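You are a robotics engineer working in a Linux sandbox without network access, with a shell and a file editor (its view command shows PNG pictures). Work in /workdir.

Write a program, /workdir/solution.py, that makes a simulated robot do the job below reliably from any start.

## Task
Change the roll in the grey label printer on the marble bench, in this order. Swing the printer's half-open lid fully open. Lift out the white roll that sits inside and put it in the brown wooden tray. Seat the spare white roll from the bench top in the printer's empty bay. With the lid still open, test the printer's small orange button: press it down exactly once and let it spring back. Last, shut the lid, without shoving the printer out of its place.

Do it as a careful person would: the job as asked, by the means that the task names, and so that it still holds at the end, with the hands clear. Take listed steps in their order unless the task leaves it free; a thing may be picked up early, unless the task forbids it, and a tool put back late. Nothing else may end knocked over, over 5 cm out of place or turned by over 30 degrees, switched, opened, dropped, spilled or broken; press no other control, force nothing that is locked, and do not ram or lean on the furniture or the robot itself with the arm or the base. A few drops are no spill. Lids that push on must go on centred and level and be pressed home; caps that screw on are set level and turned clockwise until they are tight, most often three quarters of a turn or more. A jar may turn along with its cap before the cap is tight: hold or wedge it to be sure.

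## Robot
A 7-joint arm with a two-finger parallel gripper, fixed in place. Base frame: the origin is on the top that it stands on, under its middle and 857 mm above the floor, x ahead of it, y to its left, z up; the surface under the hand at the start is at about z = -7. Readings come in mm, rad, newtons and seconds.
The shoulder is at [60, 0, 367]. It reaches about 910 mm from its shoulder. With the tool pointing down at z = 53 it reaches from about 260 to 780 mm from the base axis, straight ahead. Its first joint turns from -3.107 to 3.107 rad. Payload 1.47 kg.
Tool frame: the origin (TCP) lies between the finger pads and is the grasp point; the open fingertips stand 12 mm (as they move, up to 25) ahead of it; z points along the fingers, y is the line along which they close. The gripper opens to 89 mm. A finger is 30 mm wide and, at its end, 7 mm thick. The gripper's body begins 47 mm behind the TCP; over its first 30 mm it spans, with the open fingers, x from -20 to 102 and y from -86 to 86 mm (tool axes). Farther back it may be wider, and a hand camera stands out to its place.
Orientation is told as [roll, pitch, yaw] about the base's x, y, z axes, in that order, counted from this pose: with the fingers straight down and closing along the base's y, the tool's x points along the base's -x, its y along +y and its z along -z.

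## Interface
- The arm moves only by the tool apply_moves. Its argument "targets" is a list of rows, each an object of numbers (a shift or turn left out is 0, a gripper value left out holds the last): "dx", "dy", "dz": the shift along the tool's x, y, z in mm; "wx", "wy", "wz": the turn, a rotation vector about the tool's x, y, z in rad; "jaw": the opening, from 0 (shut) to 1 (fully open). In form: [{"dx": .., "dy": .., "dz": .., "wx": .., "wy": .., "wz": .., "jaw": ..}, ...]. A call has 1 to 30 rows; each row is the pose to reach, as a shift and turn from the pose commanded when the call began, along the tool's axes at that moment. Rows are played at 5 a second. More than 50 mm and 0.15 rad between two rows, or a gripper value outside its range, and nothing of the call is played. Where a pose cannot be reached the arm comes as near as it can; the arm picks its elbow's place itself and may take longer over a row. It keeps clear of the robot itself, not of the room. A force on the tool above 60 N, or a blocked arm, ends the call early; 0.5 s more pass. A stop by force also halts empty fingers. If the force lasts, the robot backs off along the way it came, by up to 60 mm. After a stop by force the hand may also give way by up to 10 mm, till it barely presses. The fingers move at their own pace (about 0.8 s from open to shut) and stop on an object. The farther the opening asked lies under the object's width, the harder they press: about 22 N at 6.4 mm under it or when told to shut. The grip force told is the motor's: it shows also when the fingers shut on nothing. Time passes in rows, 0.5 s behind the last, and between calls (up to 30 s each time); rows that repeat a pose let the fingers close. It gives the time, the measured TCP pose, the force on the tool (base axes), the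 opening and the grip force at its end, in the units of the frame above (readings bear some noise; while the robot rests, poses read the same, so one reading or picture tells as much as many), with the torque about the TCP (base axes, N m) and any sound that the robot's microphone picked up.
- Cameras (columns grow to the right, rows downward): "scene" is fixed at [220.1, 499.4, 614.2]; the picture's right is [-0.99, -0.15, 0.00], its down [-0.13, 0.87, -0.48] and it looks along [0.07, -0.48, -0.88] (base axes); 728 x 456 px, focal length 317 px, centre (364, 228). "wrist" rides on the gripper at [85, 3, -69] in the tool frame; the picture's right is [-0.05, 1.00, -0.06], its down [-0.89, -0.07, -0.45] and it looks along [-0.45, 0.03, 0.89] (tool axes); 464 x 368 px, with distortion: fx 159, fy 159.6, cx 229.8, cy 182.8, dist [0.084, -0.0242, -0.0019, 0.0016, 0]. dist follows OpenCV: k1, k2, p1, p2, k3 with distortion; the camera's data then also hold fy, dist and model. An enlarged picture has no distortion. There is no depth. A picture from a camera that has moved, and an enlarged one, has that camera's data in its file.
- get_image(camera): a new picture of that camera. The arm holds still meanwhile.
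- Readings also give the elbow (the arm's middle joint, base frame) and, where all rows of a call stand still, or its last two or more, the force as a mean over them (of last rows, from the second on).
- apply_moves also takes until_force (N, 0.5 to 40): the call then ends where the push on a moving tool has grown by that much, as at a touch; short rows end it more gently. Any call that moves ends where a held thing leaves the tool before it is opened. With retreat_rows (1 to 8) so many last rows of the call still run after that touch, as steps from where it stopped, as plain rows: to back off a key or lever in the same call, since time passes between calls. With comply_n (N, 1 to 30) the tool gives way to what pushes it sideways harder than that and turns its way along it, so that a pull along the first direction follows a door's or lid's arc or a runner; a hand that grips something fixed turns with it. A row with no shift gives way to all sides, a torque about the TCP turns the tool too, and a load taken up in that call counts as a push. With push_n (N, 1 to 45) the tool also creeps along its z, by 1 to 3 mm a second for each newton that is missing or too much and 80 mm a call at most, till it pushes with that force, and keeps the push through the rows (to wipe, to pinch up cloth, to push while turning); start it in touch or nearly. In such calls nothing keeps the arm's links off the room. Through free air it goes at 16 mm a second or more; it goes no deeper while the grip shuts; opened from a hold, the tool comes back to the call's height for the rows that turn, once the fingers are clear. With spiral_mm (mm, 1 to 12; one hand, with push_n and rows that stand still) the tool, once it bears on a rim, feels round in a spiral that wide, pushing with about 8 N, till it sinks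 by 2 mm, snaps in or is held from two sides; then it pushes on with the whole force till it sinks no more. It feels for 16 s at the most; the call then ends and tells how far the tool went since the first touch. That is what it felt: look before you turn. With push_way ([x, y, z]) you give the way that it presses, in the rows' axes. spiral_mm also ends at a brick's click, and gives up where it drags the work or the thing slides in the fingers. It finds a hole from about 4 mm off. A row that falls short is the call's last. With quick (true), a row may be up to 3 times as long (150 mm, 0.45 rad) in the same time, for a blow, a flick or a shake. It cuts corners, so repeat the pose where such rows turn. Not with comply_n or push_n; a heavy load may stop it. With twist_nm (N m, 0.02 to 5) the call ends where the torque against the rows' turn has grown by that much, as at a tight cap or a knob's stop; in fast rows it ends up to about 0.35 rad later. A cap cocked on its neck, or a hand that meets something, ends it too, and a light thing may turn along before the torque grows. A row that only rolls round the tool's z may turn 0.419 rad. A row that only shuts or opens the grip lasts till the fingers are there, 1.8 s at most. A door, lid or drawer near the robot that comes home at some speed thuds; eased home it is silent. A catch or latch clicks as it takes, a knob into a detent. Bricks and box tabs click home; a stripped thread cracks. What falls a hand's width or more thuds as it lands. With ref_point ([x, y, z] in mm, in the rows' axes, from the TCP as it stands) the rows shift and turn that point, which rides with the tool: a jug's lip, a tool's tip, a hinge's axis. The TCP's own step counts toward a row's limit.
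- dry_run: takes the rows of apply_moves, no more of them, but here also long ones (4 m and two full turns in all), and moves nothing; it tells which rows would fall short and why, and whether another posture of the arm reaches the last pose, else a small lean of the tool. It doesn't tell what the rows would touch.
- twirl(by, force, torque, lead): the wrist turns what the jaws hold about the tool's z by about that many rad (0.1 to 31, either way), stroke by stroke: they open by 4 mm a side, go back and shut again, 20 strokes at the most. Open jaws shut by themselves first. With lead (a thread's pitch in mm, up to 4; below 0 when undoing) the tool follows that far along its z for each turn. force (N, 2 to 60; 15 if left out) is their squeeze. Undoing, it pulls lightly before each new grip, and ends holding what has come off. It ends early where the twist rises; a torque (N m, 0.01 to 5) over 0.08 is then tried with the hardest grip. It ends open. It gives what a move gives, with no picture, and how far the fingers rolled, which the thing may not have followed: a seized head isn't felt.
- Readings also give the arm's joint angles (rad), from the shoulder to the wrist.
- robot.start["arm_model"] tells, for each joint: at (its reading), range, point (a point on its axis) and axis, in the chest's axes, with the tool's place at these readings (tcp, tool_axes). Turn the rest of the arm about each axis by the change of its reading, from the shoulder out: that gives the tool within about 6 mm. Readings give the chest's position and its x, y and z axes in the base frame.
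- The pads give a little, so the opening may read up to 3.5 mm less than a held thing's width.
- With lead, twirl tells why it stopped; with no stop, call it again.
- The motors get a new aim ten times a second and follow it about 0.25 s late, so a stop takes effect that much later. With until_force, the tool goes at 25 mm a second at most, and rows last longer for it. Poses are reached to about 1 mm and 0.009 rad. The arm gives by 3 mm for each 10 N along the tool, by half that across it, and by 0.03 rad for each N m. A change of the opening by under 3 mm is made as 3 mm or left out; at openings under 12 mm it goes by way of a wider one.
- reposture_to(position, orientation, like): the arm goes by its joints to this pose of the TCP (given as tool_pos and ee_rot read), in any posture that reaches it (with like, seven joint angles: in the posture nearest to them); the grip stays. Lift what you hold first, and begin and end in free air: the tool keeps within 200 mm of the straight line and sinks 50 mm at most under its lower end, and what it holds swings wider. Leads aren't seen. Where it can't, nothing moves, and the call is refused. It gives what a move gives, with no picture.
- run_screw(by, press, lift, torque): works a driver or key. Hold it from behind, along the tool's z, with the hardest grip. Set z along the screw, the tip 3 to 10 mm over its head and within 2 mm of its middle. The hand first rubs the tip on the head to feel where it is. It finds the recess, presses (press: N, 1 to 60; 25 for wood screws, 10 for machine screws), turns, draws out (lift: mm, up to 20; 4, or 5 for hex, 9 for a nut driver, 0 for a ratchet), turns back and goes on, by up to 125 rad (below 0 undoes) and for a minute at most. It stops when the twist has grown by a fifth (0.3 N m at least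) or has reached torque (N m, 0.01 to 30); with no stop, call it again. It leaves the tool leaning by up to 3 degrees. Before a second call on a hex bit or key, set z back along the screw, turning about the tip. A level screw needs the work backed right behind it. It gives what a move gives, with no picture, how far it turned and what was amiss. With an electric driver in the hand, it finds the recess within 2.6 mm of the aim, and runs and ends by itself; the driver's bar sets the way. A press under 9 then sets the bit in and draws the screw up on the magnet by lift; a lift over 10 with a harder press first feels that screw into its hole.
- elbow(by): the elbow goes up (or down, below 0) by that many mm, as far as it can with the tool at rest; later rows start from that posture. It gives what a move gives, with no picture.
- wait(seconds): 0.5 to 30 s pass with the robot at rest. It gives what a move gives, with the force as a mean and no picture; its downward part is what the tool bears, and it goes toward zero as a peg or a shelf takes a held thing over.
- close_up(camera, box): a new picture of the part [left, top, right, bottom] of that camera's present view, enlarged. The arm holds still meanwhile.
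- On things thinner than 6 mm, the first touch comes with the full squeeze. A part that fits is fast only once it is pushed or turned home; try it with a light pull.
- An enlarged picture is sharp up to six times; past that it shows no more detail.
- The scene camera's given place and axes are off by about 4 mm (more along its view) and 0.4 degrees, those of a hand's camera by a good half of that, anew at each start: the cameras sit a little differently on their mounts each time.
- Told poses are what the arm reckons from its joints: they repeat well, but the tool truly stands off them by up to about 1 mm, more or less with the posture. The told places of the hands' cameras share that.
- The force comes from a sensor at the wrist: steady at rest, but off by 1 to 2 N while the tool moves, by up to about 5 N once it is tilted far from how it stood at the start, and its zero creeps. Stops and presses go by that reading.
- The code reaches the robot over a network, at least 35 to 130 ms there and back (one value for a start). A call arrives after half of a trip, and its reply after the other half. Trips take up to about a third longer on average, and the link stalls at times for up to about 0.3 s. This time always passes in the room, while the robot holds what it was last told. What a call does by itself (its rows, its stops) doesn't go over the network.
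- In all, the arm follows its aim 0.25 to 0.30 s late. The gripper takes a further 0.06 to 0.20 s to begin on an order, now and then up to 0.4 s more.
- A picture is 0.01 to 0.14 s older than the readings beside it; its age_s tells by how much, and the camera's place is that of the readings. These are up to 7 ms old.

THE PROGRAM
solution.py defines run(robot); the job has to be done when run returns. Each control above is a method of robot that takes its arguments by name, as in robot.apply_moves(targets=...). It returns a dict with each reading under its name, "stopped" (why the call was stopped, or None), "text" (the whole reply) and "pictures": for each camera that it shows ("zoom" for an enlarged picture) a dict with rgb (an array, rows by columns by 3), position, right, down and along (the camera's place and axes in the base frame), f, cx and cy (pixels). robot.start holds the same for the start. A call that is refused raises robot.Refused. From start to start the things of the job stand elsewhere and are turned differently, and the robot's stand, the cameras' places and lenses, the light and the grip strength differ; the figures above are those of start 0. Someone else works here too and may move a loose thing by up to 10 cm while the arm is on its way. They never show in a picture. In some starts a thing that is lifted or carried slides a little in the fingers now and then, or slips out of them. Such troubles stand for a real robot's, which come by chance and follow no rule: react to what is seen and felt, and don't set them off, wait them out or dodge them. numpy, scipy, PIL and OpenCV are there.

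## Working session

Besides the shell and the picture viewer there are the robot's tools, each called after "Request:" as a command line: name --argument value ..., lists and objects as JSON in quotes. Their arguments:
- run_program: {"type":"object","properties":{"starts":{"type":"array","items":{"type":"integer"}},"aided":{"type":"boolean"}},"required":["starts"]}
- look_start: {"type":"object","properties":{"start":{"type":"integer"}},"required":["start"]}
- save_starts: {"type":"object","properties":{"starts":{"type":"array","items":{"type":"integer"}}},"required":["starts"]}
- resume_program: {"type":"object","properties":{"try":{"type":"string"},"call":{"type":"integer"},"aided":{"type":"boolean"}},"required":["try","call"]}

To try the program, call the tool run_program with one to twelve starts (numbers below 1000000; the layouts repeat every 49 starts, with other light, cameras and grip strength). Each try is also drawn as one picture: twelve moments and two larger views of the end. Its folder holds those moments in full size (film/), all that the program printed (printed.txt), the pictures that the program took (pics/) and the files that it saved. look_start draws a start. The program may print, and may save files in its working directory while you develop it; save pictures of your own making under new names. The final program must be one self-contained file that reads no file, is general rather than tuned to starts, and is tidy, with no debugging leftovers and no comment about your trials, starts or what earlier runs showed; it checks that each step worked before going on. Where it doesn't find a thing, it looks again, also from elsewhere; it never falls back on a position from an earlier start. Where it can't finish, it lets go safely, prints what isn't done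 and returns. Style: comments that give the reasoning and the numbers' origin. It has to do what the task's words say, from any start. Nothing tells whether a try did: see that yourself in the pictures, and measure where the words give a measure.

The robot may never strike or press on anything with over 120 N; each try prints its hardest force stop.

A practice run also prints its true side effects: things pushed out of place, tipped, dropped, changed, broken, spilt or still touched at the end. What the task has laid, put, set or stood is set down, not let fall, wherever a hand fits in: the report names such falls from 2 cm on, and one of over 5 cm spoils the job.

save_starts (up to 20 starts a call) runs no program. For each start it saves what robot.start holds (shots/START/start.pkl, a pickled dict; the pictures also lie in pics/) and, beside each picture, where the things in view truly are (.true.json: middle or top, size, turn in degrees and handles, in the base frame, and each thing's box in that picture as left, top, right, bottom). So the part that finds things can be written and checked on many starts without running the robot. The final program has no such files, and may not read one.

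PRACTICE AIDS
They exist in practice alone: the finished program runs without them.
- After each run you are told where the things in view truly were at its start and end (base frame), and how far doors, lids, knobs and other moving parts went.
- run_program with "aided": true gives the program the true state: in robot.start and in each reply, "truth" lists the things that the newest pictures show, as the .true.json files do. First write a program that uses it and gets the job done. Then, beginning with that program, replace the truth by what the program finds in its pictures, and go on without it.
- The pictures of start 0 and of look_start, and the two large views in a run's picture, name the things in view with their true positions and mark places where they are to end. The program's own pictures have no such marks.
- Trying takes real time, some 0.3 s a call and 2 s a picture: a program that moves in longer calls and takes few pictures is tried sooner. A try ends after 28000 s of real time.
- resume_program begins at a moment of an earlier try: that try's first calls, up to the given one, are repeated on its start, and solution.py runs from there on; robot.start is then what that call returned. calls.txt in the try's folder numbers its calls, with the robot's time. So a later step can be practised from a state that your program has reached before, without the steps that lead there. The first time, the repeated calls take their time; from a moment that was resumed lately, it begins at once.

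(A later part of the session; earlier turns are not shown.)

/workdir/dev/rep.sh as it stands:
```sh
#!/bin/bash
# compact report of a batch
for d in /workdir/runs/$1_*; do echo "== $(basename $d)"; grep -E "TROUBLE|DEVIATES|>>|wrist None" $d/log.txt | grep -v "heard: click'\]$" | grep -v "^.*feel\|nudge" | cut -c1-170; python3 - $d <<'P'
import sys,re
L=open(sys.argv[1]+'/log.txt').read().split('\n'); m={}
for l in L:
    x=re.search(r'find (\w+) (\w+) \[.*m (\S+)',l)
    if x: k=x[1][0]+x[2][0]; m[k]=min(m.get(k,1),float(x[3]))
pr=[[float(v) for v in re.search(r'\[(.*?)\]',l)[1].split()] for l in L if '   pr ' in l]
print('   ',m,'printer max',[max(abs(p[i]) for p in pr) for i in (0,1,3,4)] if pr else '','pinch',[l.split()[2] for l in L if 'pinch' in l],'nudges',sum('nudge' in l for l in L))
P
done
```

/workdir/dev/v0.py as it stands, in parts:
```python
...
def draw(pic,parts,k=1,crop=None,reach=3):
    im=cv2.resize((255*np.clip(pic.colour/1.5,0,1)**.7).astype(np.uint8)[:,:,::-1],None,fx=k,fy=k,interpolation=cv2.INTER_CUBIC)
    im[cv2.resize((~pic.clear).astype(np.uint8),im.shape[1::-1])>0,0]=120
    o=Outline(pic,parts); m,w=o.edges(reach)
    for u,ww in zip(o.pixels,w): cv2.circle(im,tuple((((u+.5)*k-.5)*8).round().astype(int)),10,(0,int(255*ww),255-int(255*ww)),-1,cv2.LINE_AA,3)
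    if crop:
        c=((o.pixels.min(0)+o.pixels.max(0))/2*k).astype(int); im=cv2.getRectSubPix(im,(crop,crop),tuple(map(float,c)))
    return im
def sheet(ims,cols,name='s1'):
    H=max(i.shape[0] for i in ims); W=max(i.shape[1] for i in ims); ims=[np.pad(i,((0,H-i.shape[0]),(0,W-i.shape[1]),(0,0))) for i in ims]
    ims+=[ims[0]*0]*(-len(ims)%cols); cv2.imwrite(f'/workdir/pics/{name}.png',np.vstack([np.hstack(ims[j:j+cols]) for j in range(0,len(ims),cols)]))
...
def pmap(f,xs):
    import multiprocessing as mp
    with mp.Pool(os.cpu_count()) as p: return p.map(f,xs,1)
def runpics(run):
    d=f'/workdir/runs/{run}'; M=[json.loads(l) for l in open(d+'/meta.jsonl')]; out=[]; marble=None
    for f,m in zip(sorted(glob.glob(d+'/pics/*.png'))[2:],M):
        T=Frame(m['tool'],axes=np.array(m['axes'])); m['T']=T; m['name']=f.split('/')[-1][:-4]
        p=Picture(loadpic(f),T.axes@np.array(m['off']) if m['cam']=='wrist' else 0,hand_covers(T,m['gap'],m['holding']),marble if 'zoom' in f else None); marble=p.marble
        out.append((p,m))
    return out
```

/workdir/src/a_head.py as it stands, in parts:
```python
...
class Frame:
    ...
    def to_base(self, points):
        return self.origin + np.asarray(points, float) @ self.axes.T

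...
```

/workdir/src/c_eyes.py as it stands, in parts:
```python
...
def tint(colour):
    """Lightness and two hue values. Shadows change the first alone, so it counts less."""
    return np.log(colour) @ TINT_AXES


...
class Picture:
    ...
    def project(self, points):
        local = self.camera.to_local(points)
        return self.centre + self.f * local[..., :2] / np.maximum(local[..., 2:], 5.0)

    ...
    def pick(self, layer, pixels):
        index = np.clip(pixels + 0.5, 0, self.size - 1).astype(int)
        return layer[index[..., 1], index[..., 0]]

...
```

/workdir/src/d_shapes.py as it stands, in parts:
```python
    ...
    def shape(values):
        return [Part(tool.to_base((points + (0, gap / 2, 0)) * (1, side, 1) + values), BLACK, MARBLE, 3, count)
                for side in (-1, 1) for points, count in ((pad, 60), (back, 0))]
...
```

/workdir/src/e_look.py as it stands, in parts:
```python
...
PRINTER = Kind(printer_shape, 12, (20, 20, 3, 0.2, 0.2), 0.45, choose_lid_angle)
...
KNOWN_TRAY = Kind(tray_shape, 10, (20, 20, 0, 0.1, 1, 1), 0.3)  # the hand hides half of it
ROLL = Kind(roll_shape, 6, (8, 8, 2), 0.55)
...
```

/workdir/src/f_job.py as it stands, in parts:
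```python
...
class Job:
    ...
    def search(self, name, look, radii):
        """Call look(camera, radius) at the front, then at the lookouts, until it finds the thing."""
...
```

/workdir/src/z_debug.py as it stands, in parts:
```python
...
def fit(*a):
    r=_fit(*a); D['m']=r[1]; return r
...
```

Request:
run_program --starts '[25,30,31,32,33,35]' --aided true

```text
start 25: the program ran to its end; ended at 231 s after 190 calls; force stops 0; side effects: none; picture: runs/024_start25/film.png
truly, at the start (base frame, mm): label printer lid middle [526.0, -308.0, 145.0], turned to 47.6 degrees (shut 0.0, open 105.0); label roll middle [525.0, -285.0, 48.0], turned -177.0 degrees; amenity tray top [670.0, 124.0, 3.0], turned -64.0 degrees; label roll middle [491.0, 20.0, 22.0], turned 101.0 degrees; print button middle [485.0, -209.0, 72.0], slid to -0.0 (shut 0.0, open 3.0); toothpaste tube middle [356.0, -423.0, 535.0], turned 164.0 degrees
truly, at the end (base frame, mm): label printer lid middle [525.0, -285.0, 105.0], turned to -0.0 degrees (shut 0.0, open 105.0); label roll middle [669.0, 126.0, 28.0], turned -139.0 degrees; amenity tray top [670.0, 124.0, 3.0], turned -64.0 degrees; print button middle [485.0, -209.0, 72.0], slid to -0.0 (shut 0.0, open 3.0); label printer middle [523.0, -246.0, 47.0], turned -177.0 degrees; amenity tray middle [670.0, 124.0, 9.0], turned -64.0 degrees; label printer cord middle [550.0, -437.0, 44.0]; wrapped jasmine soap middle [186.0, -130.0, 6.0], turned -143.0 degrees; toothbrush charger middle [725.0, -383.0, 27.0], turned -177.0 degrees; mini shampoo bottle middle [176.0, -281.0, 40.0], turned 140.0 degrees; label printer plug middle [548.0, -533.0, 167.0], turned -177.0 degrees; spares drawer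 middle [399.0, 35.0, -182.0], slid to 0.0 (shut 0.0, open 336.0); steriliser box start button middle [875.0, -267.0, 31.0], slid to -0.0 (shut 0.0, open 3.0); comb middle [888.0, -199.0, -1.0], turned 176.0 degrees
truly, parts that move: label printer lid turns from 0 (shut) to 105 (open) degrees: 47.6 at the start, 0 to 105 on the way, -0 at the end; print button slides from 0 (shut) to 3 (open) mm: -0 at the start, -0 to 3 on the way, -0 at the end; spares drawer slides from 0 (shut) to 336 (open) mm: 0 at the start, 0 to 0 on the way, 0 at the end; steriliser box start button slides from 0 (shut) to 3 (open) mm: -0 at the start, -0 to -0 on the way, -0 at the end; steriliser box lid turns from 0 (shut) to 105 (open) degrees: -0 at the start, -0 to -0 on the way, -0 at the end; battery drawer slides from 0 (shut) to 336 (open) mm: 0 at the start, 0 to 0 on the way, 0 at the end
The roll is changed, the button tested and the lid shut.

start 30: the program ran to its end; ended at 224 s after 187 calls; force stops 0; side effects: none; picture: runs/024_start30/film.png
truly, at the start (base frame, mm): label printer lid middle [96.0, -636.0, 134.0], turned to 38.3 degrees (shut 0.0, open 105.0); label roll middle [106.0, -625.0, 43.0], turned 138.0 degrees; amenity tray top [613.0, -637.0, -2.0], turned 134.0 degrees; label roll middle [235.0, -478.0, 17.0], turned -139.0 degrees
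truly, at the end (base frame, mm): label printer lid middle [108.0, -626.0, 100.0], turned to -0.0 degrees (shut 0.0, open 105.0); label roll middle [558.0, -571.0, 23.0], turned -179.0 degrees; amenity tray top [614.0, -638.0, -2.0], turned 134.0 degrees; print button middle [133.0, -544.0, 67.0], slid to -0.0 (shut 0.0, open 3.0); label printer middle [134.0, -597.0, 42.0], turned 138.0 degrees; mini shampoo bottle middle [-70.0, -392.0, 35.0], turned 103.0 degrees; label printer cord middle [18.0, -751.0, 39.0]; toothbrush charger middle [179.0, -836.0, 23.0], turned 138.0 degrees; label printer plug middle [-52.0, -816.0, 162.0], turned 138.0 degrees; spares drawer middle [243.0, -309.0, -187.0], slid to 0.0 (shut 0.0, open 336.0); wrapped jasmine soap middle [-99.0, -277.0, 1.0], turned 118.0 degrees; steriliser box start button middle [367.0, -859.0, 26.0], slid to -0.0 (shut 0.0, open 3.0); toothbrush charger plug middle [67.0, -923.0, 162.0], turned 138.0 degrees; toothbrush middle [494.0, -799.0, 0.0], turned 146.0 degrees; comb middle [447.0, -829.0, -5.0], turned 144.0 degrees
truly, parts that move: label printer lid turns from 0 (shut) to 105 (open) degrees: 38.3 at the start, -0 to 105 on the way, -0 at the end; print button slides from 0 (shut) to 3 (open) mm: -0 at the start, -0 to 3 on the way, -0 at the end; spares drawer slides from 0 (shut) to 336 (open) mm: 0 at the start, 0 to 0 on the way, 0 at the end; steriliser box start button slides from 0 (shut) to 3 (open) mm: -0 at the start, -0 to -0 on the way, -0 at the end; steriliser box lid turns from 0 (shut) to 105 (open) degrees: -0 at the start, -0 to -0 on the way, -0 at the end; battery drawer slides from 0 (shut) to 336 (open) mm: 0 at the start, 0 to 0 on the way, 0 at the end
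The roll is changed, the button tested and the lid shut.

start 31: the program ran to its end; ended at 235 s after 193 calls; force stops 0; side effects: none; picture: runs/024_start31/film.png
truly, at the start (base frame, mm): label printer lid middle [655.0, 27.0, 137.0], turned to 39.7 degrees (shut 0.0, open 105.0); label roll middle [645.0, 39.0, 45.0], turned -140.0 degrees; amenity tray top [431.0, 383.0, 0.0], turned -108.0 degrees; label roll middle [397.0, 33.0, 19.0], turned 94.0 degrees; print button middle [567.0, 76.0, 69.0], slid to -0.0 (shut 0.0, open 3.0); amenity tray middle [431.0, 383.0, 6.0], turned -108.0 degrees
truly, at the end (base frame, mm): label printer lid middle [644.0, 38.0, 102.0], turned to -0.0 degrees (shut 0.0, open 105.0); label roll middle [436.0, 381.0, 25.0], turned -99.0 degrees; amenity tray top [431.0, 383.0, 0.0], turned -108.0 degrees; print button middle [567.0, 74.0, 69.0], slid to -0.0 (shut 0.0, open 3.0); label printer middle [619.0, 68.0, 44.0], turned -140.0 degrees; amenity tray middle [431.0, 383.0, 6.0], turned -108.0 degrees; label printer cord middle [756.0, -68.0, 40.0]; toothbrush charger middle [863.0, 82.0, 24.0], turned -140.0 degrees; wrapped jasmine soap middle [280.0, -86.0, 2.0], turned -114.0 degrees; spares drawer middle [351.0, 219.0, -185.0], slid to 0.0 (shut 0.0, open 336.0); mini shampoo bottle middle [332.0, -181.0, 37.0], turned -174.0 degrees; steriliser box start button middle [912.0, 265.0, 28.0], slid to -0.0 (shut 0.0, open 3.0); toothbrush charger plug middle [934.0, -42.0, 164.0], turned -140.0 degrees
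truly, parts that move: label printer lid turns from 0 (shut) to 105 (open) degrees: 39.7 at the start, -0 to 105 on the way, -0 at the end; print button slides from 0 (shut) to 3 (open) mm: -0 at the start, -0 to 3 on the way, -0 at the end; spares drawer slides from 0 (shut) to 336 (open) mm: 0 at the start, 0 to 0 on the way, 0 at the end; steriliser box start button slides from 0 (shut) to 3 (open) mm: -0 at the start, -0 to -0 on the way, -0 at the end; battery drawer slides from 0 (shut) to 336 (open) mm: 0 at the start, 0 to 0 on the way, 0 at the end; battery charger contact cover turns from 0 (shut) to 105 (open) degrees: -0 at the start, -0 to -0 on the way, -0 at the end
The roll is changed, the button tested and the lid shut.

start 32: the program ran to its end; ended at 237 s after 197 calls; force stops 0; side effects: none; picture: runs/024_start32/film.png
truly, at the start (base frame, mm): label printer lid middle [485.0, -341.0, 147.0], turned to 52.6 degrees (shut 0.0, open 105.0); label roll middle [483.0, -315.0, 47.0], turned -174.0 degrees; amenity tray top [760.0, 69.0, 2.0], turned -54.0 degrees; label roll middle [238.0, -141.0, 21.0], turned 134.0 degrees; print button middle [439.0, -241.0, 71.0], slid to -0.0 (shut 0.0, open 3.0); hand cream tube middle [115.0, -482.0, 528.0], turned -178.0 degrees; toothpaste tube middle [184.0, -478.0, 528.0], turned -162.0 degrees; toothpaste tube middle [256.0, -470.0, 528.0], turned -173.0 degrees; hand cream tube middle [-21.0, -497.0, 528.0], turned 170.0 degrees; hand cream tube middle [123.0, -544.0, 528.0], turned -157.0 degrees; toothpaste tube middle [194.0, -538.0, 528.0], turned -173.0 degrees; toothpaste tube middle [321.0, -462.0, 528.0], turned 167.0 degrees; toothpaste tube middle [260.0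, -527.0, 528.0], turned -171.0 degrees; sun cream tube middle [-88.0, -507.0, 528.0], turned -175.0 degrees; toothpaste tube middle [331.0, -524.0, 528.0], turned 174.0 degrees; mini shampoo bottle middle [151.0, -321.0, 40.0], turned 117.0 degrees
truly, at the end (base frame, mm): label printer lid middle [483.0, -315.0, 104.0], turned to -0.0 degrees (shut 0.0, open 105.0); label roll middle [760.0, 69.0, 27.0], turned -144.0 degrees; amenity tray top [760.0, 69.0, 2.0], turned -54.0 degrees; print button middle [439.0, -242.0, 71.0], slid to -0.0 (shut 0.0, open 3.0); label printer middle [479.0, -276.0, 46.0], turned -174.0 degrees; wrapped jasmine soap middle [188.0, -228.0, 5.0], turned 4.0 degrees; label printer cord middle [516.0, -466.0, 42.0]; mini shampoo bottle middle [151.0, -321.0, 40.0], turned 117.0 degrees; toothbrush charger middle [688.0, -402.0, 26.0], turned -174.0 degrees; label printer plug middle [518.0, -561.0, 166.0], turned -174.0 degrees; spares drawer middle [340.0, -2.0, -184.0], slid to 0.0 (shut 0.0, open 336.0); amenity tray middle [760.0, 69.0, 9.0], turned -54.0 degrees; toothbrush middle [841.0, -150.0, 4.0], turned -176.0 degrees; steriliser box start button middle [831.0, -278.0, 30.0], slid to -0.0 (shut 0.0, open 3.0); toothbrush charger plug middle [677.0, -544.0, 166.0], turned -174.0 degrees
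truly, parts that move: label printer lid turns from 0 (shut) to 105 (open) degrees: 52.6 at the start, -0 to 105 on the way, -0 at the end; print button slides from 0 (shut) to 3 (open) mm: -0 at the start, -0 to 3 on the way, -0 at the end; spares drawer slides from 0 (shut) to 336 (open) mm: 0 at the start, 0 to 0 on the way, 0 at the end; steriliser box start button slides from 0 (shut) to 3 (open) mm: -0 at the start, -0 to -0 on the way, -0 at the end; battery drawer slides from 0 (shut) to 336 (open) mm: 0 at the start, 0 to 0 on the way, 0 at the end; steriliser box lid turns from 0 (shut) to 105 (open) degrees: -0 at the start, -0 to -0 on the way, -0 at the end; battery charger contact cover turns from 0 (shut) to 105 (open) degrees: -0 at the start, -0 to -0 on the way, -0 at the end; battery tester test button slides from 0 (shut) to 3 (open) mm: -0 at the start, -0 to -0 on the way, -0 at the end
The roll is changed, the button tested and the lid shut.

start 33: the program ran to its end; ended at 257 s after 225 calls; force stops 0; side effects: none; picture: runs/024_start33/film.png
truly, at the start (base frame, mm): label printer lid middle [611.0, 71.0, 132.0], turned to 37.1 degrees (shut 0.0, open 105.0); label roll middle [602.0, 82.0, 42.0], turned -140.0 degrees; amenity tray top [615.0, 583.0, -4.0], turned 169.0 degrees; label roll middle [339.0, 355.0, 16.0], turned -167.0 degrees; toothpaste tube middle [549.0, -130.0, 525.0], turned -160.0 degrees; toothpaste tube middle [445.0, -219.0, 525.0], turned -128.0 degrees; toothpaste tube middle [592.0, -176.0, 525.0], turned -152.0 degrees; hand cream tube middle [389.0, -261.0, 525.0], turned -144.0 degrees; hand cream tube middle [430.0, -308.0, 525.0], turned -123.0 degrees; mini lotion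 bottle middle [827.0, 106.0, 512.0], turned -165.0 degrees; hand cream tube middle [377.0, -352.0, 525.0], turned -155.0 degrees
truly, at the end (base frame, mm): label printer lid middle [605.0, 82.0, 99.0], turned to -0.0 degrees (shut 0.0, open 105.0); label roll middle [613.0, 584.0, 21.0], turned -68.0 degrees; amenity tray top [616.0, 583.0, -4.0], turned 169.0 degrees; print button middle [528.0, 118.0, 66.0], slid to -0.0 (shut 0.0, open 3.0); label printer middle [580.0, 112.0, 41.0], turned -140.0 degrees; label printer cord middle [716.0, -25.0, 37.0]; wrapped jasmine soap middle [252.0, 11.0, 0.0], turned -73.0 degrees; toothbrush charger middle [821.0, 123.0, 21.0], turned -140.0 degrees; mini shampoo bottle middle [329.0, -118.0, 32.0], turned -146.0 degrees; label printer plug middle [768.0, -103.0, 161.0], turned -140.0 degrees; spares drawer middle [309.0, 263.0, -189.0], slid to 0.0 (shut 0.0, open 336.0); steriliser box start button middle [871.0, 306.0, 25.0], slid to -0.0 (shut 0.0, open 3.0); amenity tray middle [616.0, 583.0, 3.0], turned 169.0 degrees; toothbrush charger plug middle [892.0, -1.0, 161.0], turned -140.0 degrees; toothbrush middle [830.0, 435.0, -1.0], turned -137.0 degrees
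truly, parts that move: label printer lid turns from 0 (shut) to 105 (open) degrees: 37.1 at the start, -0 to 105 on the way, -0 at the end; print button slides from 0 (shut) to 3 (open) mm: -0 at the start, -0 to 3 on the way, -0 at the end; spares drawer slides from 0 (shut) to 336 (open) mm: 0 at the start, 0 to 0 on the way, 0 at the end; steriliser box start button slides from 0 (shut) to 3 (open) mm: -0 at the start, -0 to -0 on the way, -0 at the end; battery drawer slides from 0 (shut) to 336 (open) mm: 0 at the start, 0 to 0 on the way, 0 at the end
seat_spare: the spare roll is not where it was
The roll is changed, the button tested and the lid shut.

start 35: the program ran to its end; ended at 230 s after 189 calls; force stops 0; side effects: none; picture: runs/024_start35/film.png
truly, at the start (base frame, mm): label printer lid middle [645.0, 83.0, 140.0], turned to 50.1 degrees (shut 0.0, open 105.0); label roll middle [628.0, 100.0, 41.0], turned -134.0 degrees; amenity tray top [616.0, 583.0, -4.0], turned -52.0 degrees; label roll middle [631.0, 251.0, 15.0], turned 65.0 degrees; print button middle [546.0, 129.0, 65.0], slid to -0.0 (shut 0.0, open 3.0)
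truly, at the end (base frame, mm): label printer lid middle [627.0, 99.0, 99.0], turned to -0.0 degrees (shut 0.0, open 105.0); label roll middle [595.0, 559.0, 21.0], turned -81.0 degrees; print button middle [547.0, 128.0, 65.0], slid to -0.0 (shut 0.0, open 3.0); label printer middle [599.0, 126.0, 40.0], turned -135.0 degrees; wrapped jasmine soap middle [340.0, -6.0, 0.0], turned -132.0 degrees; label printer cord middle [749.0, 4.0, 37.0]; toothbrush charger middle [841.0, 164.0, 21.0], turned -134.0 degrees; label printer plug middle [812.0, -66.0, 160.0], turned -134.0 degrees; mini shampoo bottle middle [382.0, -150.0, 29.0], turned -109.0 degrees; spares drawer middle [317.0, 250.0, -189.0], slid to 0.0 (shut 0.0, open 336.0); steriliser box start button middle [872.0, 351.0, 25.0], slid to -0.0 (shut 0.0, open 3.0); amenity tray middle [616.0, 583.0, 3.0], turned -52.0 degrees; toothbrush charger plug middle [924.0, 48.0, 160.0], turned -134.0 degrees
truly, parts that move: label printer lid turns from 0 (shut) to 105 (open) degrees: 50.1 at the start, -0 to 105 on the way, -0 at the end; print button slides from 0 (shut) to 3 (open) mm: -0 at the start, -0 to 3 on the way, -0 at the end; spares drawer slides from 0 (shut) to 336 (open) mm: 0 at the start, 0 to 0 on the way, 0 at the end; steriliser box start button slides from 0 (shut) to 3 (open) mm: -0 at the start, -0 to -0 on the way, -0 at the end; battery drawer slides from 0 (shut) to 336 (open) mm: 0 at the start, 0 to 0 on the way, 0 at the end; steriliser box lid turns from 0 (shut) to 105 (open) degrees: -0 at the start, -0 to -0 on the way, -0 at the end
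The roll is changed, the button tested and the lid shut.
```

```bash
cd /workdir && bash dev/rep.sh 024; for d in runs/024_*; do echo "$(basename $d): "; grep "   pr " $d/log.txt | cut -c1-80; done; grep -h "find tray wrist\|feel True" runs/024_start25/log.txt runs/024_start30/log.txt
```

```text
== 024_start25
    {'ps': 0.86, 'pw': 0.77, 'rs': 0.9, 'ts': 0.58, 'rw': 0.76, 'tw': 0.72} printer max [1.0, 2.0, 0.6, 105.0] pinch ['29.1'] nudges 7
== 024_start30
    {'ps': 0.79, 'pw': 0.79, 'rs': 0.75, 'ts': 0.9, 'rw': 0.94, 'tw': 0.7} printer max [1.4, 2.2, 0.0, 104.9] pinch ['29.2'] nudges 7
== 024_start31
    {'ps': 0.93, 'pw': 0.6, 'rs': 0.93, 'ts': 0.89, 'rw': 0.48, 'tw': 0.33} printer max [2.8, 0.9, 0.0, 105.0] pinch ['29.2'] nudges 8
== 024_start32
    {'ps': 0.92, 'pw': 0.83, 'rs': 0.96, 'ts': 0.9, 'rw': 0.83, 'tw': 0.85} printer max [0.1, 1.0, 0.6, 105.0] pinch ['29.2'] nudges 10
== 024_start33
110.7 find roll wrist None m 0.05 err  2s
110.7 TROUBLE the spare roll is not where it was [-33.3 440.6 102. ] [ 1.3  0.4 -0.3  2.4 -1.2  0.5  2.4]
123.9 find roll wrist None m 0.00 err  2s
    {'ps': 0.84, 'pw': 0.72, 'rs': 0.87, 'ts': 0.88, 'rw': 0.85, 'tw': 0.71} printer max [2.4, 3.5, 0.4, 105.0] pinch ['29.3'] nudges 12
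== 024_start35
    {'ps': 0.92, 'pw': 0.73, 'rs': 0.91, 'ts': 0.91, 'rw': 0.81, 'tw': 0.72} printer max [2.8, 1.4, 0.4, 105.0] pinch ['29.1'] nudges 7
024_start25: 
  0.0    pr [ 0.   0.   0.   0.  47.6] gap 88.8 [0. 0. 0.]
 31.2    pr [-0.  -1.   0.   0.  76.4] gap 30.0 [-0.2  2.6  4.2]
 41.6    pr [ -0.1  -2.    0.    0.  105. ] gap 30.0 [-0.8  1.7  6. ]
183.9    pr [-0.  -1.   0.   0.  70.9] gap 30.0 [-0.9 -0.8  4.5]
194.9    pr [-1.  -0.9  0.  -0.6 36.1] gap 30.0 [-1.3  0.9  2.8]
211.1    pr [-1.  -0.9  0.  -0.6  4.6] gap 0.0 [-0.3 -0.2  1. ]
213.8    pr [-1.  -0.9  0.  -0.6  2.7] gap 0.0 [-0.6  0.3  1.3]
219.5    pr [-1.  -0.9  0.  -0.6  1.3] gap 0.0 [-3.1  2.8  8. ]
024_start30: 
  0.0    pr [ 0.   0.   0.   0.  38.3] gap 88.8 [0. 0. 0.]
 27.0    pr [ 0.6 -2.2  0.   0.  70.9] gap 30.0 [0.5 2.2 2.4]
 37.5    pr [ -0.1  -1.4   0.    0.  104.9] gap 30.0 [-0.9  0.4  4.9]
175.8    pr [-0.1 -1.4  0.   0.  70.6] gap 30.0 [-1.8 -1.3  2.3]
186.5    pr [ 1.4 -0.1  0.   0.  34.8] gap 30.0 [-0.5 -1.7  0.2]
204.8    pr [ 1.4 -0.1  0.   0.   3.9] gap 0.0 [-0.2 -0.4  0.1]
207.4    pr [ 1.4 -0.1  0.   0.   2.5] gap 0.0 [-0.5  0.2  1. ]
212.9    pr [ 1.4 -0.1  0.   0.   0.8] gap 0.0 [-2.7  3.6  7.7]
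024_start31: 
  0.0    pr [ 0.   0.   0.   0.  39.7] gap 88.8 [0. 0. 0.]
 30.1    pr [-1.4 -0.1  0.   0.  72.2] gap 30.0 [1.4 3.  2.7]
 40.8    pr [ -0.6  -0.8   0.    0.  105. ] gap 30.0 [-4.1  2.7  6.9]
182.1    pr [ -2.8  -0.3   0.    0.  104.9] gap 30.0 [-0.   0.3 -0.6]
184.5    pr [-2.  -0.9  0.   0.  70.5] gap 30.0 [ 0.2 -1.7  2.1]
195.3    pr [-2.  -0.9  0.   0.  35.1] gap 30.0 [ 1.1 -1.   0.4]
213.2    pr [-2.  -0.9  0.   0.   4.3] gap 0.0 [-0.2  0.8 -0.4]
215.9    pr [-2.  -0.9  0.   0.   2.6] gap 0.0 [-0.6  1.   0.7]
225.2    pr [-2.  -0.9  0.   0.   0.5] gap 0.0 [-4.9  5.  11.9]
024_start32: 
  0.0    pr [ 0.   0.   0.   0.  52.6] gap 88.7 [0. 0. 0.]
 29.4    pr [-0.1 -1.   0.   0.6 78.4] gap 30.1 [1.5 0.7 1.8]
 40.0    pr [ -0.1  -1.    0.    0.6 105. ] gap 30.1 [0.3 1.5 5.3]
183.3    pr [-0.1 -1.   0.   0.6 70.8] gap 30.1 [-0.3 -0.4  3.4]
194.3    pr [-0.1 -1.   0.   0.  35.9] gap 30.1 [0.  1.1 2. ]
211.7    pr [-0.1 -1.   0.   0.   4.4] gap 0.0 [ 0.9 -0.2  0. ]
214.5    pr [-0.1 -1.   0.   0.   2.6] gap 0.0 [0.3 0.5 1.5]
227.9    pr [-0.1 -1.   0.   0.  -0. ] gap 0.0 [-7.   6.8 22.6]
024_start33: 
  0.0    pr [ 0.   0.   0.   0.  37.1] gap 88.8 [0. 0. 0.]
 28.4    pr [ 0.9 -2.   0.   0.  71.3] gap 30.0 [1.5 0.9 2.5]
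 39.1    pr [  1.   -3.5   0.    0.  105. ] gap 30.0 [-0.3  1.2  5.2]
 40.3    pr [  0.9  -2.    0.    0.4 105. ] gap 47.5 [-1.5 -0.2  2.6]
201.7    pr [ 0.9 -2.   0.   0.  69.9] gap 30.0 [-1.7  0.9  3.7]
212.6    pr [ 1.7 -2.7  0.   0.  33.4] gap 30.0 [-1.5 -0.4 -0.4]
228.8    pr [ 1.7 -2.7  0.   0.   3.8] gap 0.0 [-0.3 -0.2  0. ]
233.3    pr [ 1.7 -2.7  0.   0.   2.4] gap 0.0 [-2.7  1.1  6.7]
248.3    pr [ 2.4 -3.3  0.   0.  -0. ] gap 0.0 [-11.4   5.6  31. ]
024_start35: 
  0.0    pr [ 0.   0.   0.   0.  50.1] gap 88.8 [0. 0. 0.]
 27.6    pr [-0.7 -0.7  1.   0.  77.2] gap 30.0 [1.4 2.  4.3]
 38.3    pr [ -1.4  -1.4   0.   -0.4 105. ] gap 30.0 [1.4 1.3 3. ]
183.0    pr [-2.8 -1.4  1.  -0.4 70.7] gap 30.0 [ 2.5 -1.1  1.3]
194.7    pr [-2.8 -1.4  0.  -0.4 35.9] gap 30.0 [ 2.6 -1.1  0.6]
210.8    pr [-2.8 -1.4  0.  -0.4  4.1] gap 0.0 [-0.1  0.   0.2]
213.5    pr [-2.8 -1.4  0.  -0.4  2.5] gap 0.0 [-0.1  0.3  1.5]
219.2    pr [-2.8 -1.4  0.  -0.4  0.9] gap 0.0 [-2.3  1.3  7.4]
 91.5 find tray wrist [668.9 126.4  -3.3   2.  131.4  82.3] m 0.72 err [array([-1.1,  2.4])] 3s
 95.0    feel True [ 0.4 -0.1  9.9] [0.1 0.  0.6] 105.0
135.1    feel True [ 0.2 -0.3 10.8] [-0.2  0.1  0.7] 105.0
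 70.8    feel True [-0.1 -0.1  0.3] [-0.4  0.4  0.5] 104.9
 84.6 find tray wrist [ 611.6 -634.1   -9.9    2.3  140.1   78.3] m 0.70 err [array([-1.4,  2.9])] 3s
 87.8    feel True [ 0.9 -0.5 10.2] [0.1 0.  0.1] 104.9
127.1    feel True [-0.8 -0.5  9.3] [-0.1  0.2  0.2] 104.9
```

View /workdir/runs/024_start30/film.png

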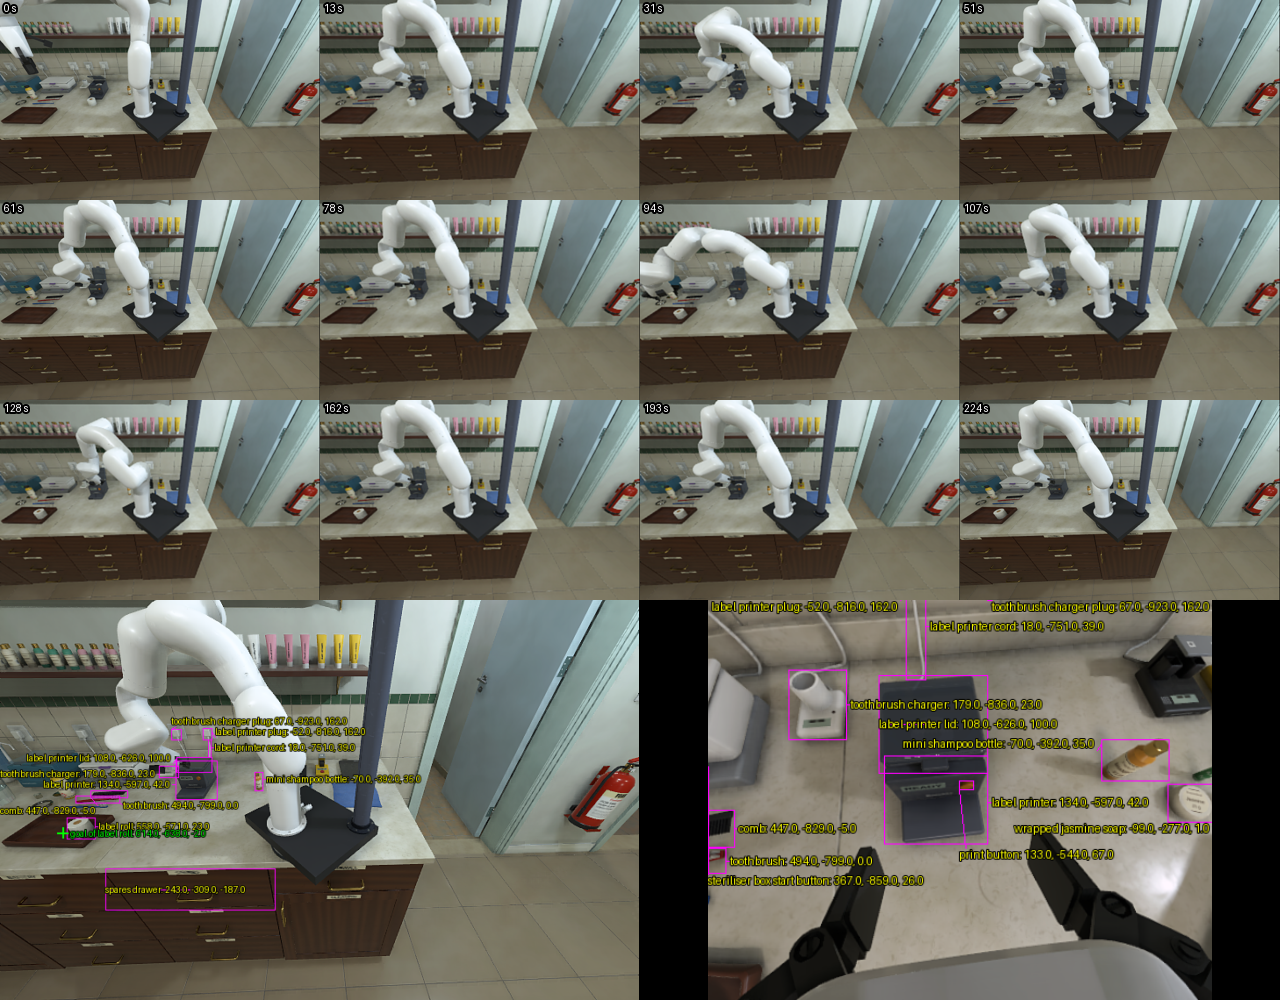

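```bash
cd /workdir/dev && grep "find" ../runs/024_start31/log.txt | cut -c1-150; cat > v10.py <<'E'
from q1 import *
import re
run=sys.argv[1]; P=runpics(run); L=[l for l in open(f'/workdir/runs/{run}/log.txt') if ' find ' in l]
wides=[i for i,(p,m) in enumerate(P) if 'zoom' not in m['name']]
ims=[]
Z=[(p,m) for p,m in P if 'zoom' in m['name']]
for l in L:
    x=re.search(r'find (\w+) (\w+) \[(.*?)\] m (\S+)',l)
    if x and float(x[4])<float(sys.argv[2]):
        v=np.array(x[3].split(),float); K={'tray':KNOWN_TRAY,'roll':ROLL,'printer':PRINTER}[x[1]]
        c=[(abs(fit(K.shape,v,K.spread,[p],K.step)[1]-float(x[4])),i) for i,(p,m) in enumerate(Z) if m['cam']==x[2] and m['tag'].startswith(x[1])]
        p,m=Z[min(c)[1]]; v,s=fit(K.shape,v,K.spread,[p],K.step); print(m['name'],s); im=draw(p,K.shape(v)); k=440/max(im.shape); ims.append(cv2.resize(im,None,fx=k,fy=k,interpolation=cv2.INTER_AREA))
sheet(ims,3)
E
python3 v10.py 024_start31 0.65
```

```text
  8.0 find printer scene [678.5   0.2  -6.7   0.7   0.7] m 0.93 err [ 0.7  4.8 -0.7  0.5  0.  39.7] 15s
 20.0 find printer wrist [680.2  -4.6  -6.6   0.7   0.7] m 0.71 err [-1.   0.1 -0.6  0.1  0.  39.7] 3s
 50.3 find printer wrist [680.2  -5.8  -6.8   0.7   1.8] m 0.64 err [ -0.4  -0.7  -0.8   0.1  -0.6 105. ] 4s
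 55.2 find roll scene [395.9  35.4  17.4] m 0.93 err [-1.1  2.4 -1.6] 6s
 60.6 find tray scene [427.2 385.1  -6.8   1.3 129.   80. ] m 0.89 err [array([-3.8,  2.1])] 6s
 64.4 find roll scene None m 0.14 err  2s
 66.7 find roll wrist [644.4  36.6  43.4] m 0.48 err [ 0.4 -1.4 -1.6] 3s
 73.6 find roll wrist [644.3  37.3  44.8] m 0.55 err [ 0.3 -0.7 -0.2] 3s
 89.5 find tray wrist [438.  381.1  -6.8   1.3 127.3  80. ] m 0.33 err [array([ 7. , -1.9])] 3s
 98.1 find roll wrist [436.8 381.   25. ] m 0.54 err [ 0.8  0.  -0. ] 2s
104.8 find roll scene [395.8  35.5  17.5] m 0.94 err [-1.2  2.5 -1.5] 3s
112.7 find roll wrist [396.5  32.   19.3] m 0.63 err [-0.5 -1.   0.3] 2s
127.5 find printer wrist [679.9  -5.5  -6.9   0.7   1.8] m 0.62 err [ -0.4  -0.3  -0.9   0.1  -0.5 105. ] 4s
139.8 find roll wrist [643.8  38.2  45.2] m 0.56 err [-0.2  0.2  0.2] 2s
147.9 find printer wrist [680.1  -5.8  -7.    0.7   1.8] m 0.63 err [ -0.4  -0.7  -1.    0.1  -0.6 105. ] 3s
172.7 find printer wrist [679.6  -5.5  -7.1   0.7   1.8] m 0.64 err [ -0.6  -0.1  -1.1  -0.1  -0.8 105. ] 3s
204.6 find printer wrist [679.5  -6.   -5.9   0.7   0.6] m 0.60 err [-0.4  0.3  0.1  0.  -0.2 35. ] 3s
235.1 find printer wrist [679.8  -6.3  -6.9   0.7   0. ] m 0.68 err [-0.3 -0.1 -0.9 -0.   0.7 -0. ] 3s
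042_zoom 0.641198707982482
065_zoom 0.47477722447653453
072_zoom 0.5482188689468892
088_zoom 0.3309887882227164
097_zoom 0.5370556051701858
116_zoom 0.6305490115946861
131_zoom 0.6224263875088649
143_zoom 0.5579987561129871
151_zoom 0.6251185043188139
042_zoom 0.641198707982482
193_zoom 0.6022890758494067
```

View /workdir/pics/s1.png

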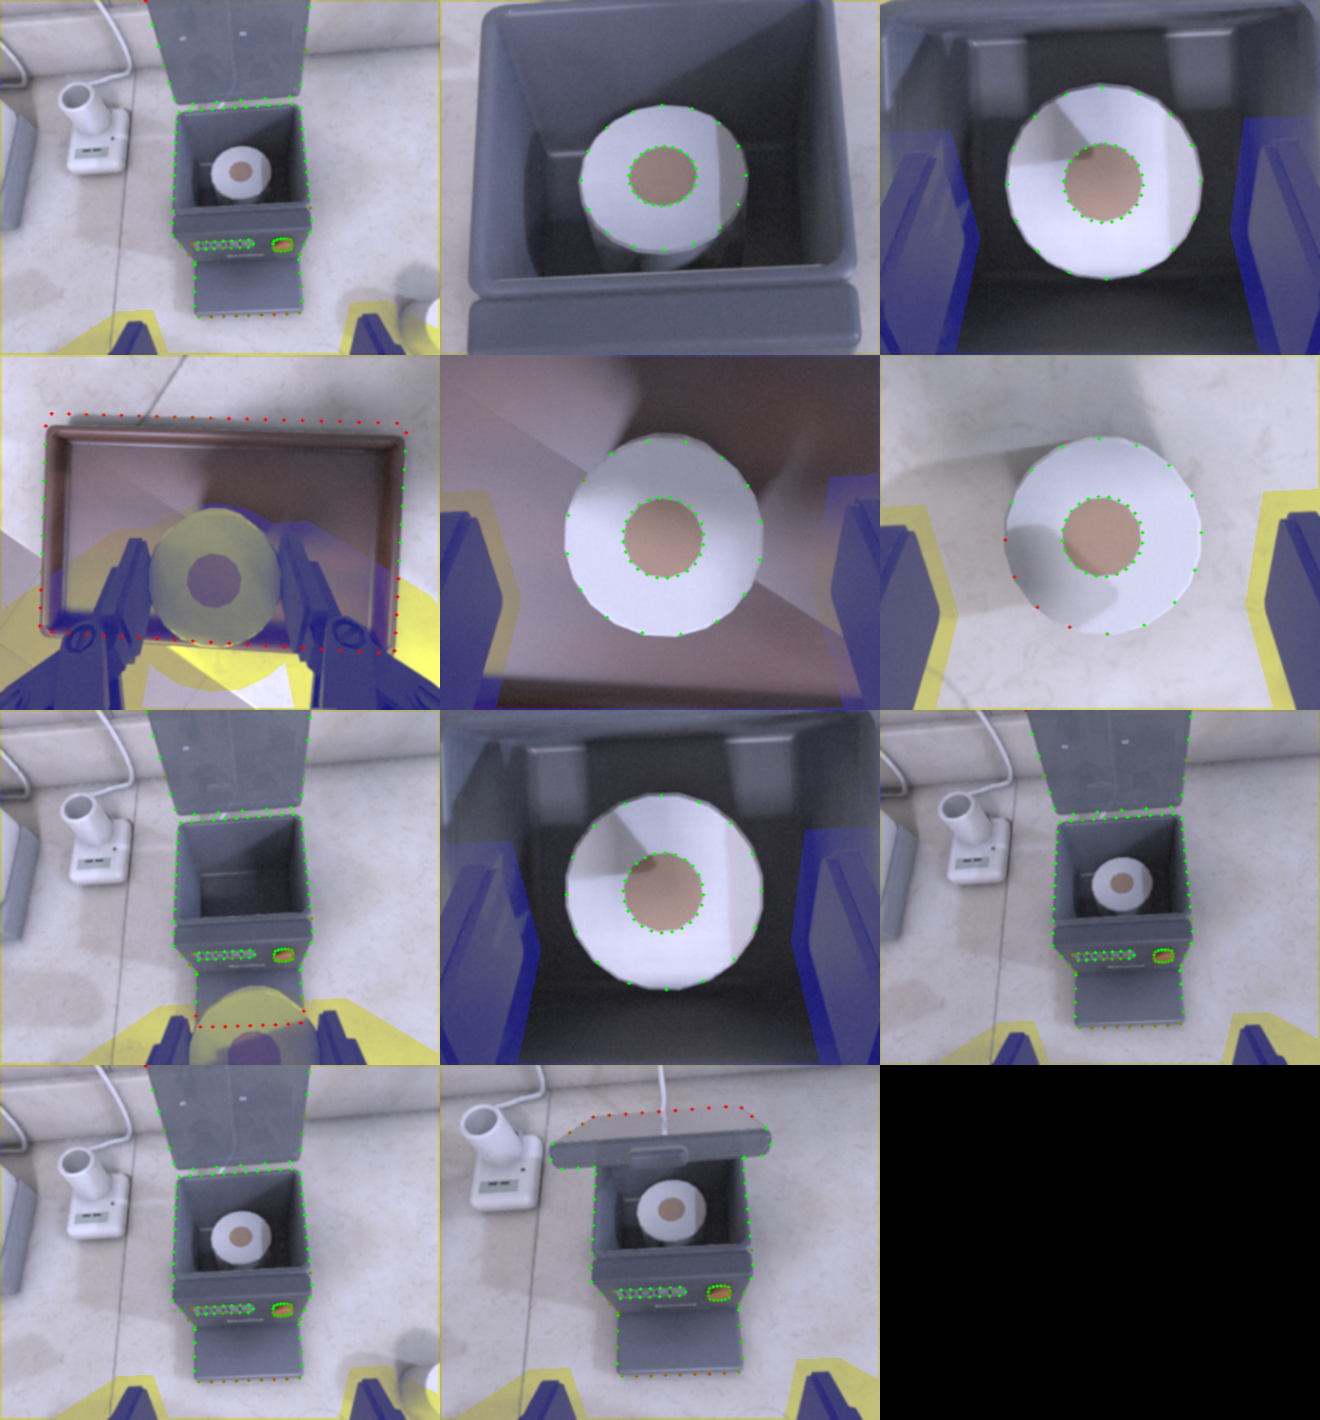

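```bash
cd /workdir/dev && cat > v11.py <<'E'
from q1 import *
np.set_printoptions(precision=2, suppress=True, linewidth=200)
def one(run):
    P=runpics(run); out=[]
    for cam in ('wrist','scene'):
        i=[i for i,(p,m) in enumerate(P) if m['cam']==cam and 'zoom' in m['name']][0]; z=P[i][0]; w=P[i-1][0]
        # same rays in both
        u=np.stack(np.meshgrid(np.linspace(10,z.size[0]-10,30),np.linspace(10,z.size[1]-10,30)),-1).reshape(-1,2)
        X=z.camera.to_base(np.c_[(u-z.centre)/z.f,np.ones(len(u))]*300); tz=z.pick(z.tint,u); tw=w.pick(w.tint,w.project(X)); b=tz[:,0]>-.3
        yy,xx=np.mgrid[:w.size[1],:w.size[0]]; r=np.hypot(xx-w.centre[0],yy-w.centre[1])/np.hypot(*w.centre); br=(w.tint[...,0]>-.3)&(np.abs(w.tint[...,1:]).max(-1)<.5)
        out.append(f"{cam} marble {w.marble} zoom-wide {np.median((tz-tw)[b],0)} radial "+' '.join(str(np.median(w.tint[br&(r>a)&(r<a+.3)],0)[1:]) for a in (0,.35,.7)))
    return run+'\n  '+'\n  '.join(out)
print('\n'.join(pmap(one,sys.argv[1:])))
P=runpics('024_start31'); sheet([ (255*np.clip(P[i][0].colour/1.5,0,1)**.7).astype(np.uint8)[:,:,::-1] for i in (2,)]+[cv2.imread(f"/workdir/runs/024_start31/pics/{P[2][1]['name']}.png")],2)
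E
python3 v11.py $(cd ../runs; ls -d 024_* 023_start2[0-4])
```

```text
023_start20
  wrist marble [154.63 150.17 134.41] zoom-wide [ 0.02 -0.07 -0.23] radial [0.03 0.  ] [-0.04  0.02] [-0.05  0.01]
  scene marble [159. 166. 140.] zoom-wide [ 0.02  0.   -0.  ] radial [-0.13  0.1 ] [-0.03  0.05] [-0.05  0.01]
023_start21
  wrist marble [135.35 138.19 105.81] zoom-wide [-0.03  0.08  0.08] radial [0.06 0.01] [-0.02  0.02] [-0.    0.01]
  scene marble [167. 172. 139.] zoom-wide [ 0.  0. -0.] radial [ 0.03 -0.02] [ 0.   -0.01] [ 0.02 -0.02]
023_start23
  wrist marble [151.83 151.88 130.27] zoom-wide [ 0.05 -0.16 -0.14] radial [ 0.01 -0.02] [ 0.01 -0.01] [-0.04 -0.01]
  scene marble [186. 191. 157.] zoom-wide [-0.05  0.01 -0.01] radial [-0.08  0.06] [-0.07  0.03] [-0.   -0.03]
023_start24
  wrist marble [134.27 129.02 114.21] zoom-wide [-0.01 -0.07 -0.06] radial [ 0.02 -0.02] [-0.01 -0.  ] [-0.06  0.02]
  scene marble [131. 134. 119.] zoom-wide [ 0.03 -0.    0.  ] radial [-0.03  0.01] [-0.06  0.01] [ 0.01 -0.08]
024_start25
  wrist marble [130.72 142.25 122.17] zoom-wide [0.03 0.08 0.12] radial [ 0.06 -0.01] [-0.    0.01] [-0.03  0.  ]
  scene marble [154. 159. 153.] zoom-wide [0.03 0.   0.  ] radial [-0.01 -0.14] [-0.05 -0.12] [ 0.05 -0.12]
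024_start30
  wrist marble [153.56 145.96 137.75] zoom-wide [ 0.01 -0.13 -0.11] radial [ 0.01 -0.01] [-0.  0.] [-0.02 -0.  ]
  scene marble [148. 152. 141.] zoom-wide [-0.03  0.   -0.  ] radial [ 0.06 -0.03] [ 0.01 -0.06] [-0.02 -0.08]
024_start31
  wrist marble [160.38 166.12 135.67] zoom-wide [-0.03 -0.19  0.28] radial [-0.01 -0.  ] [-0.02  0.02] [-0.    0.02]
  scene marble [145. 144. 140.] zoom-wide [-0. -0. -0.] radial [-0.02  0.01] [-0.01  0.07] [0.05 0.02]
024_start32
  wrist marble [154.   132.39 119.89] zoom-wide [ 0.01 -0.15 -0.05] radial [-0. -0.] [0.   0.01] [-0.08  0.01]
  scene marble [146. 139. 135.] zoom-wide [-0.05  0.01 -0.  ] radial [ 0.05 -0.02] [-0.01 -0.03] [-0.07 -0.03]
024_start33
  wrist marble [147.5  150.74 151.28] zoom-wide [ 0.02  0.15 -0.15] radial [0.04 0.01] [-0.02  0.02] [-0.01  0.01]
  scene marble [201. 209. 200.] zoom-wide [-0.01 -0.   -0.  ] radial [ 0.04 -0.04] [ 0.02 -0.03] [ 0.01 -0.04]
024_start35
  wrist marble [178.77 176.11 163.73] zoom-wide [ 0.02 -0.19 -0.09] radial [-0.01 -0.  ] [-0.01  0.  ] [-0.03 -0.01]
  scene marble [151. 158. 149.] zoom-wide [-0.03  0.   -0.  ] radial [0.06 0.01] [ 0.06 -0.  ] [-0.11  0.01]
```

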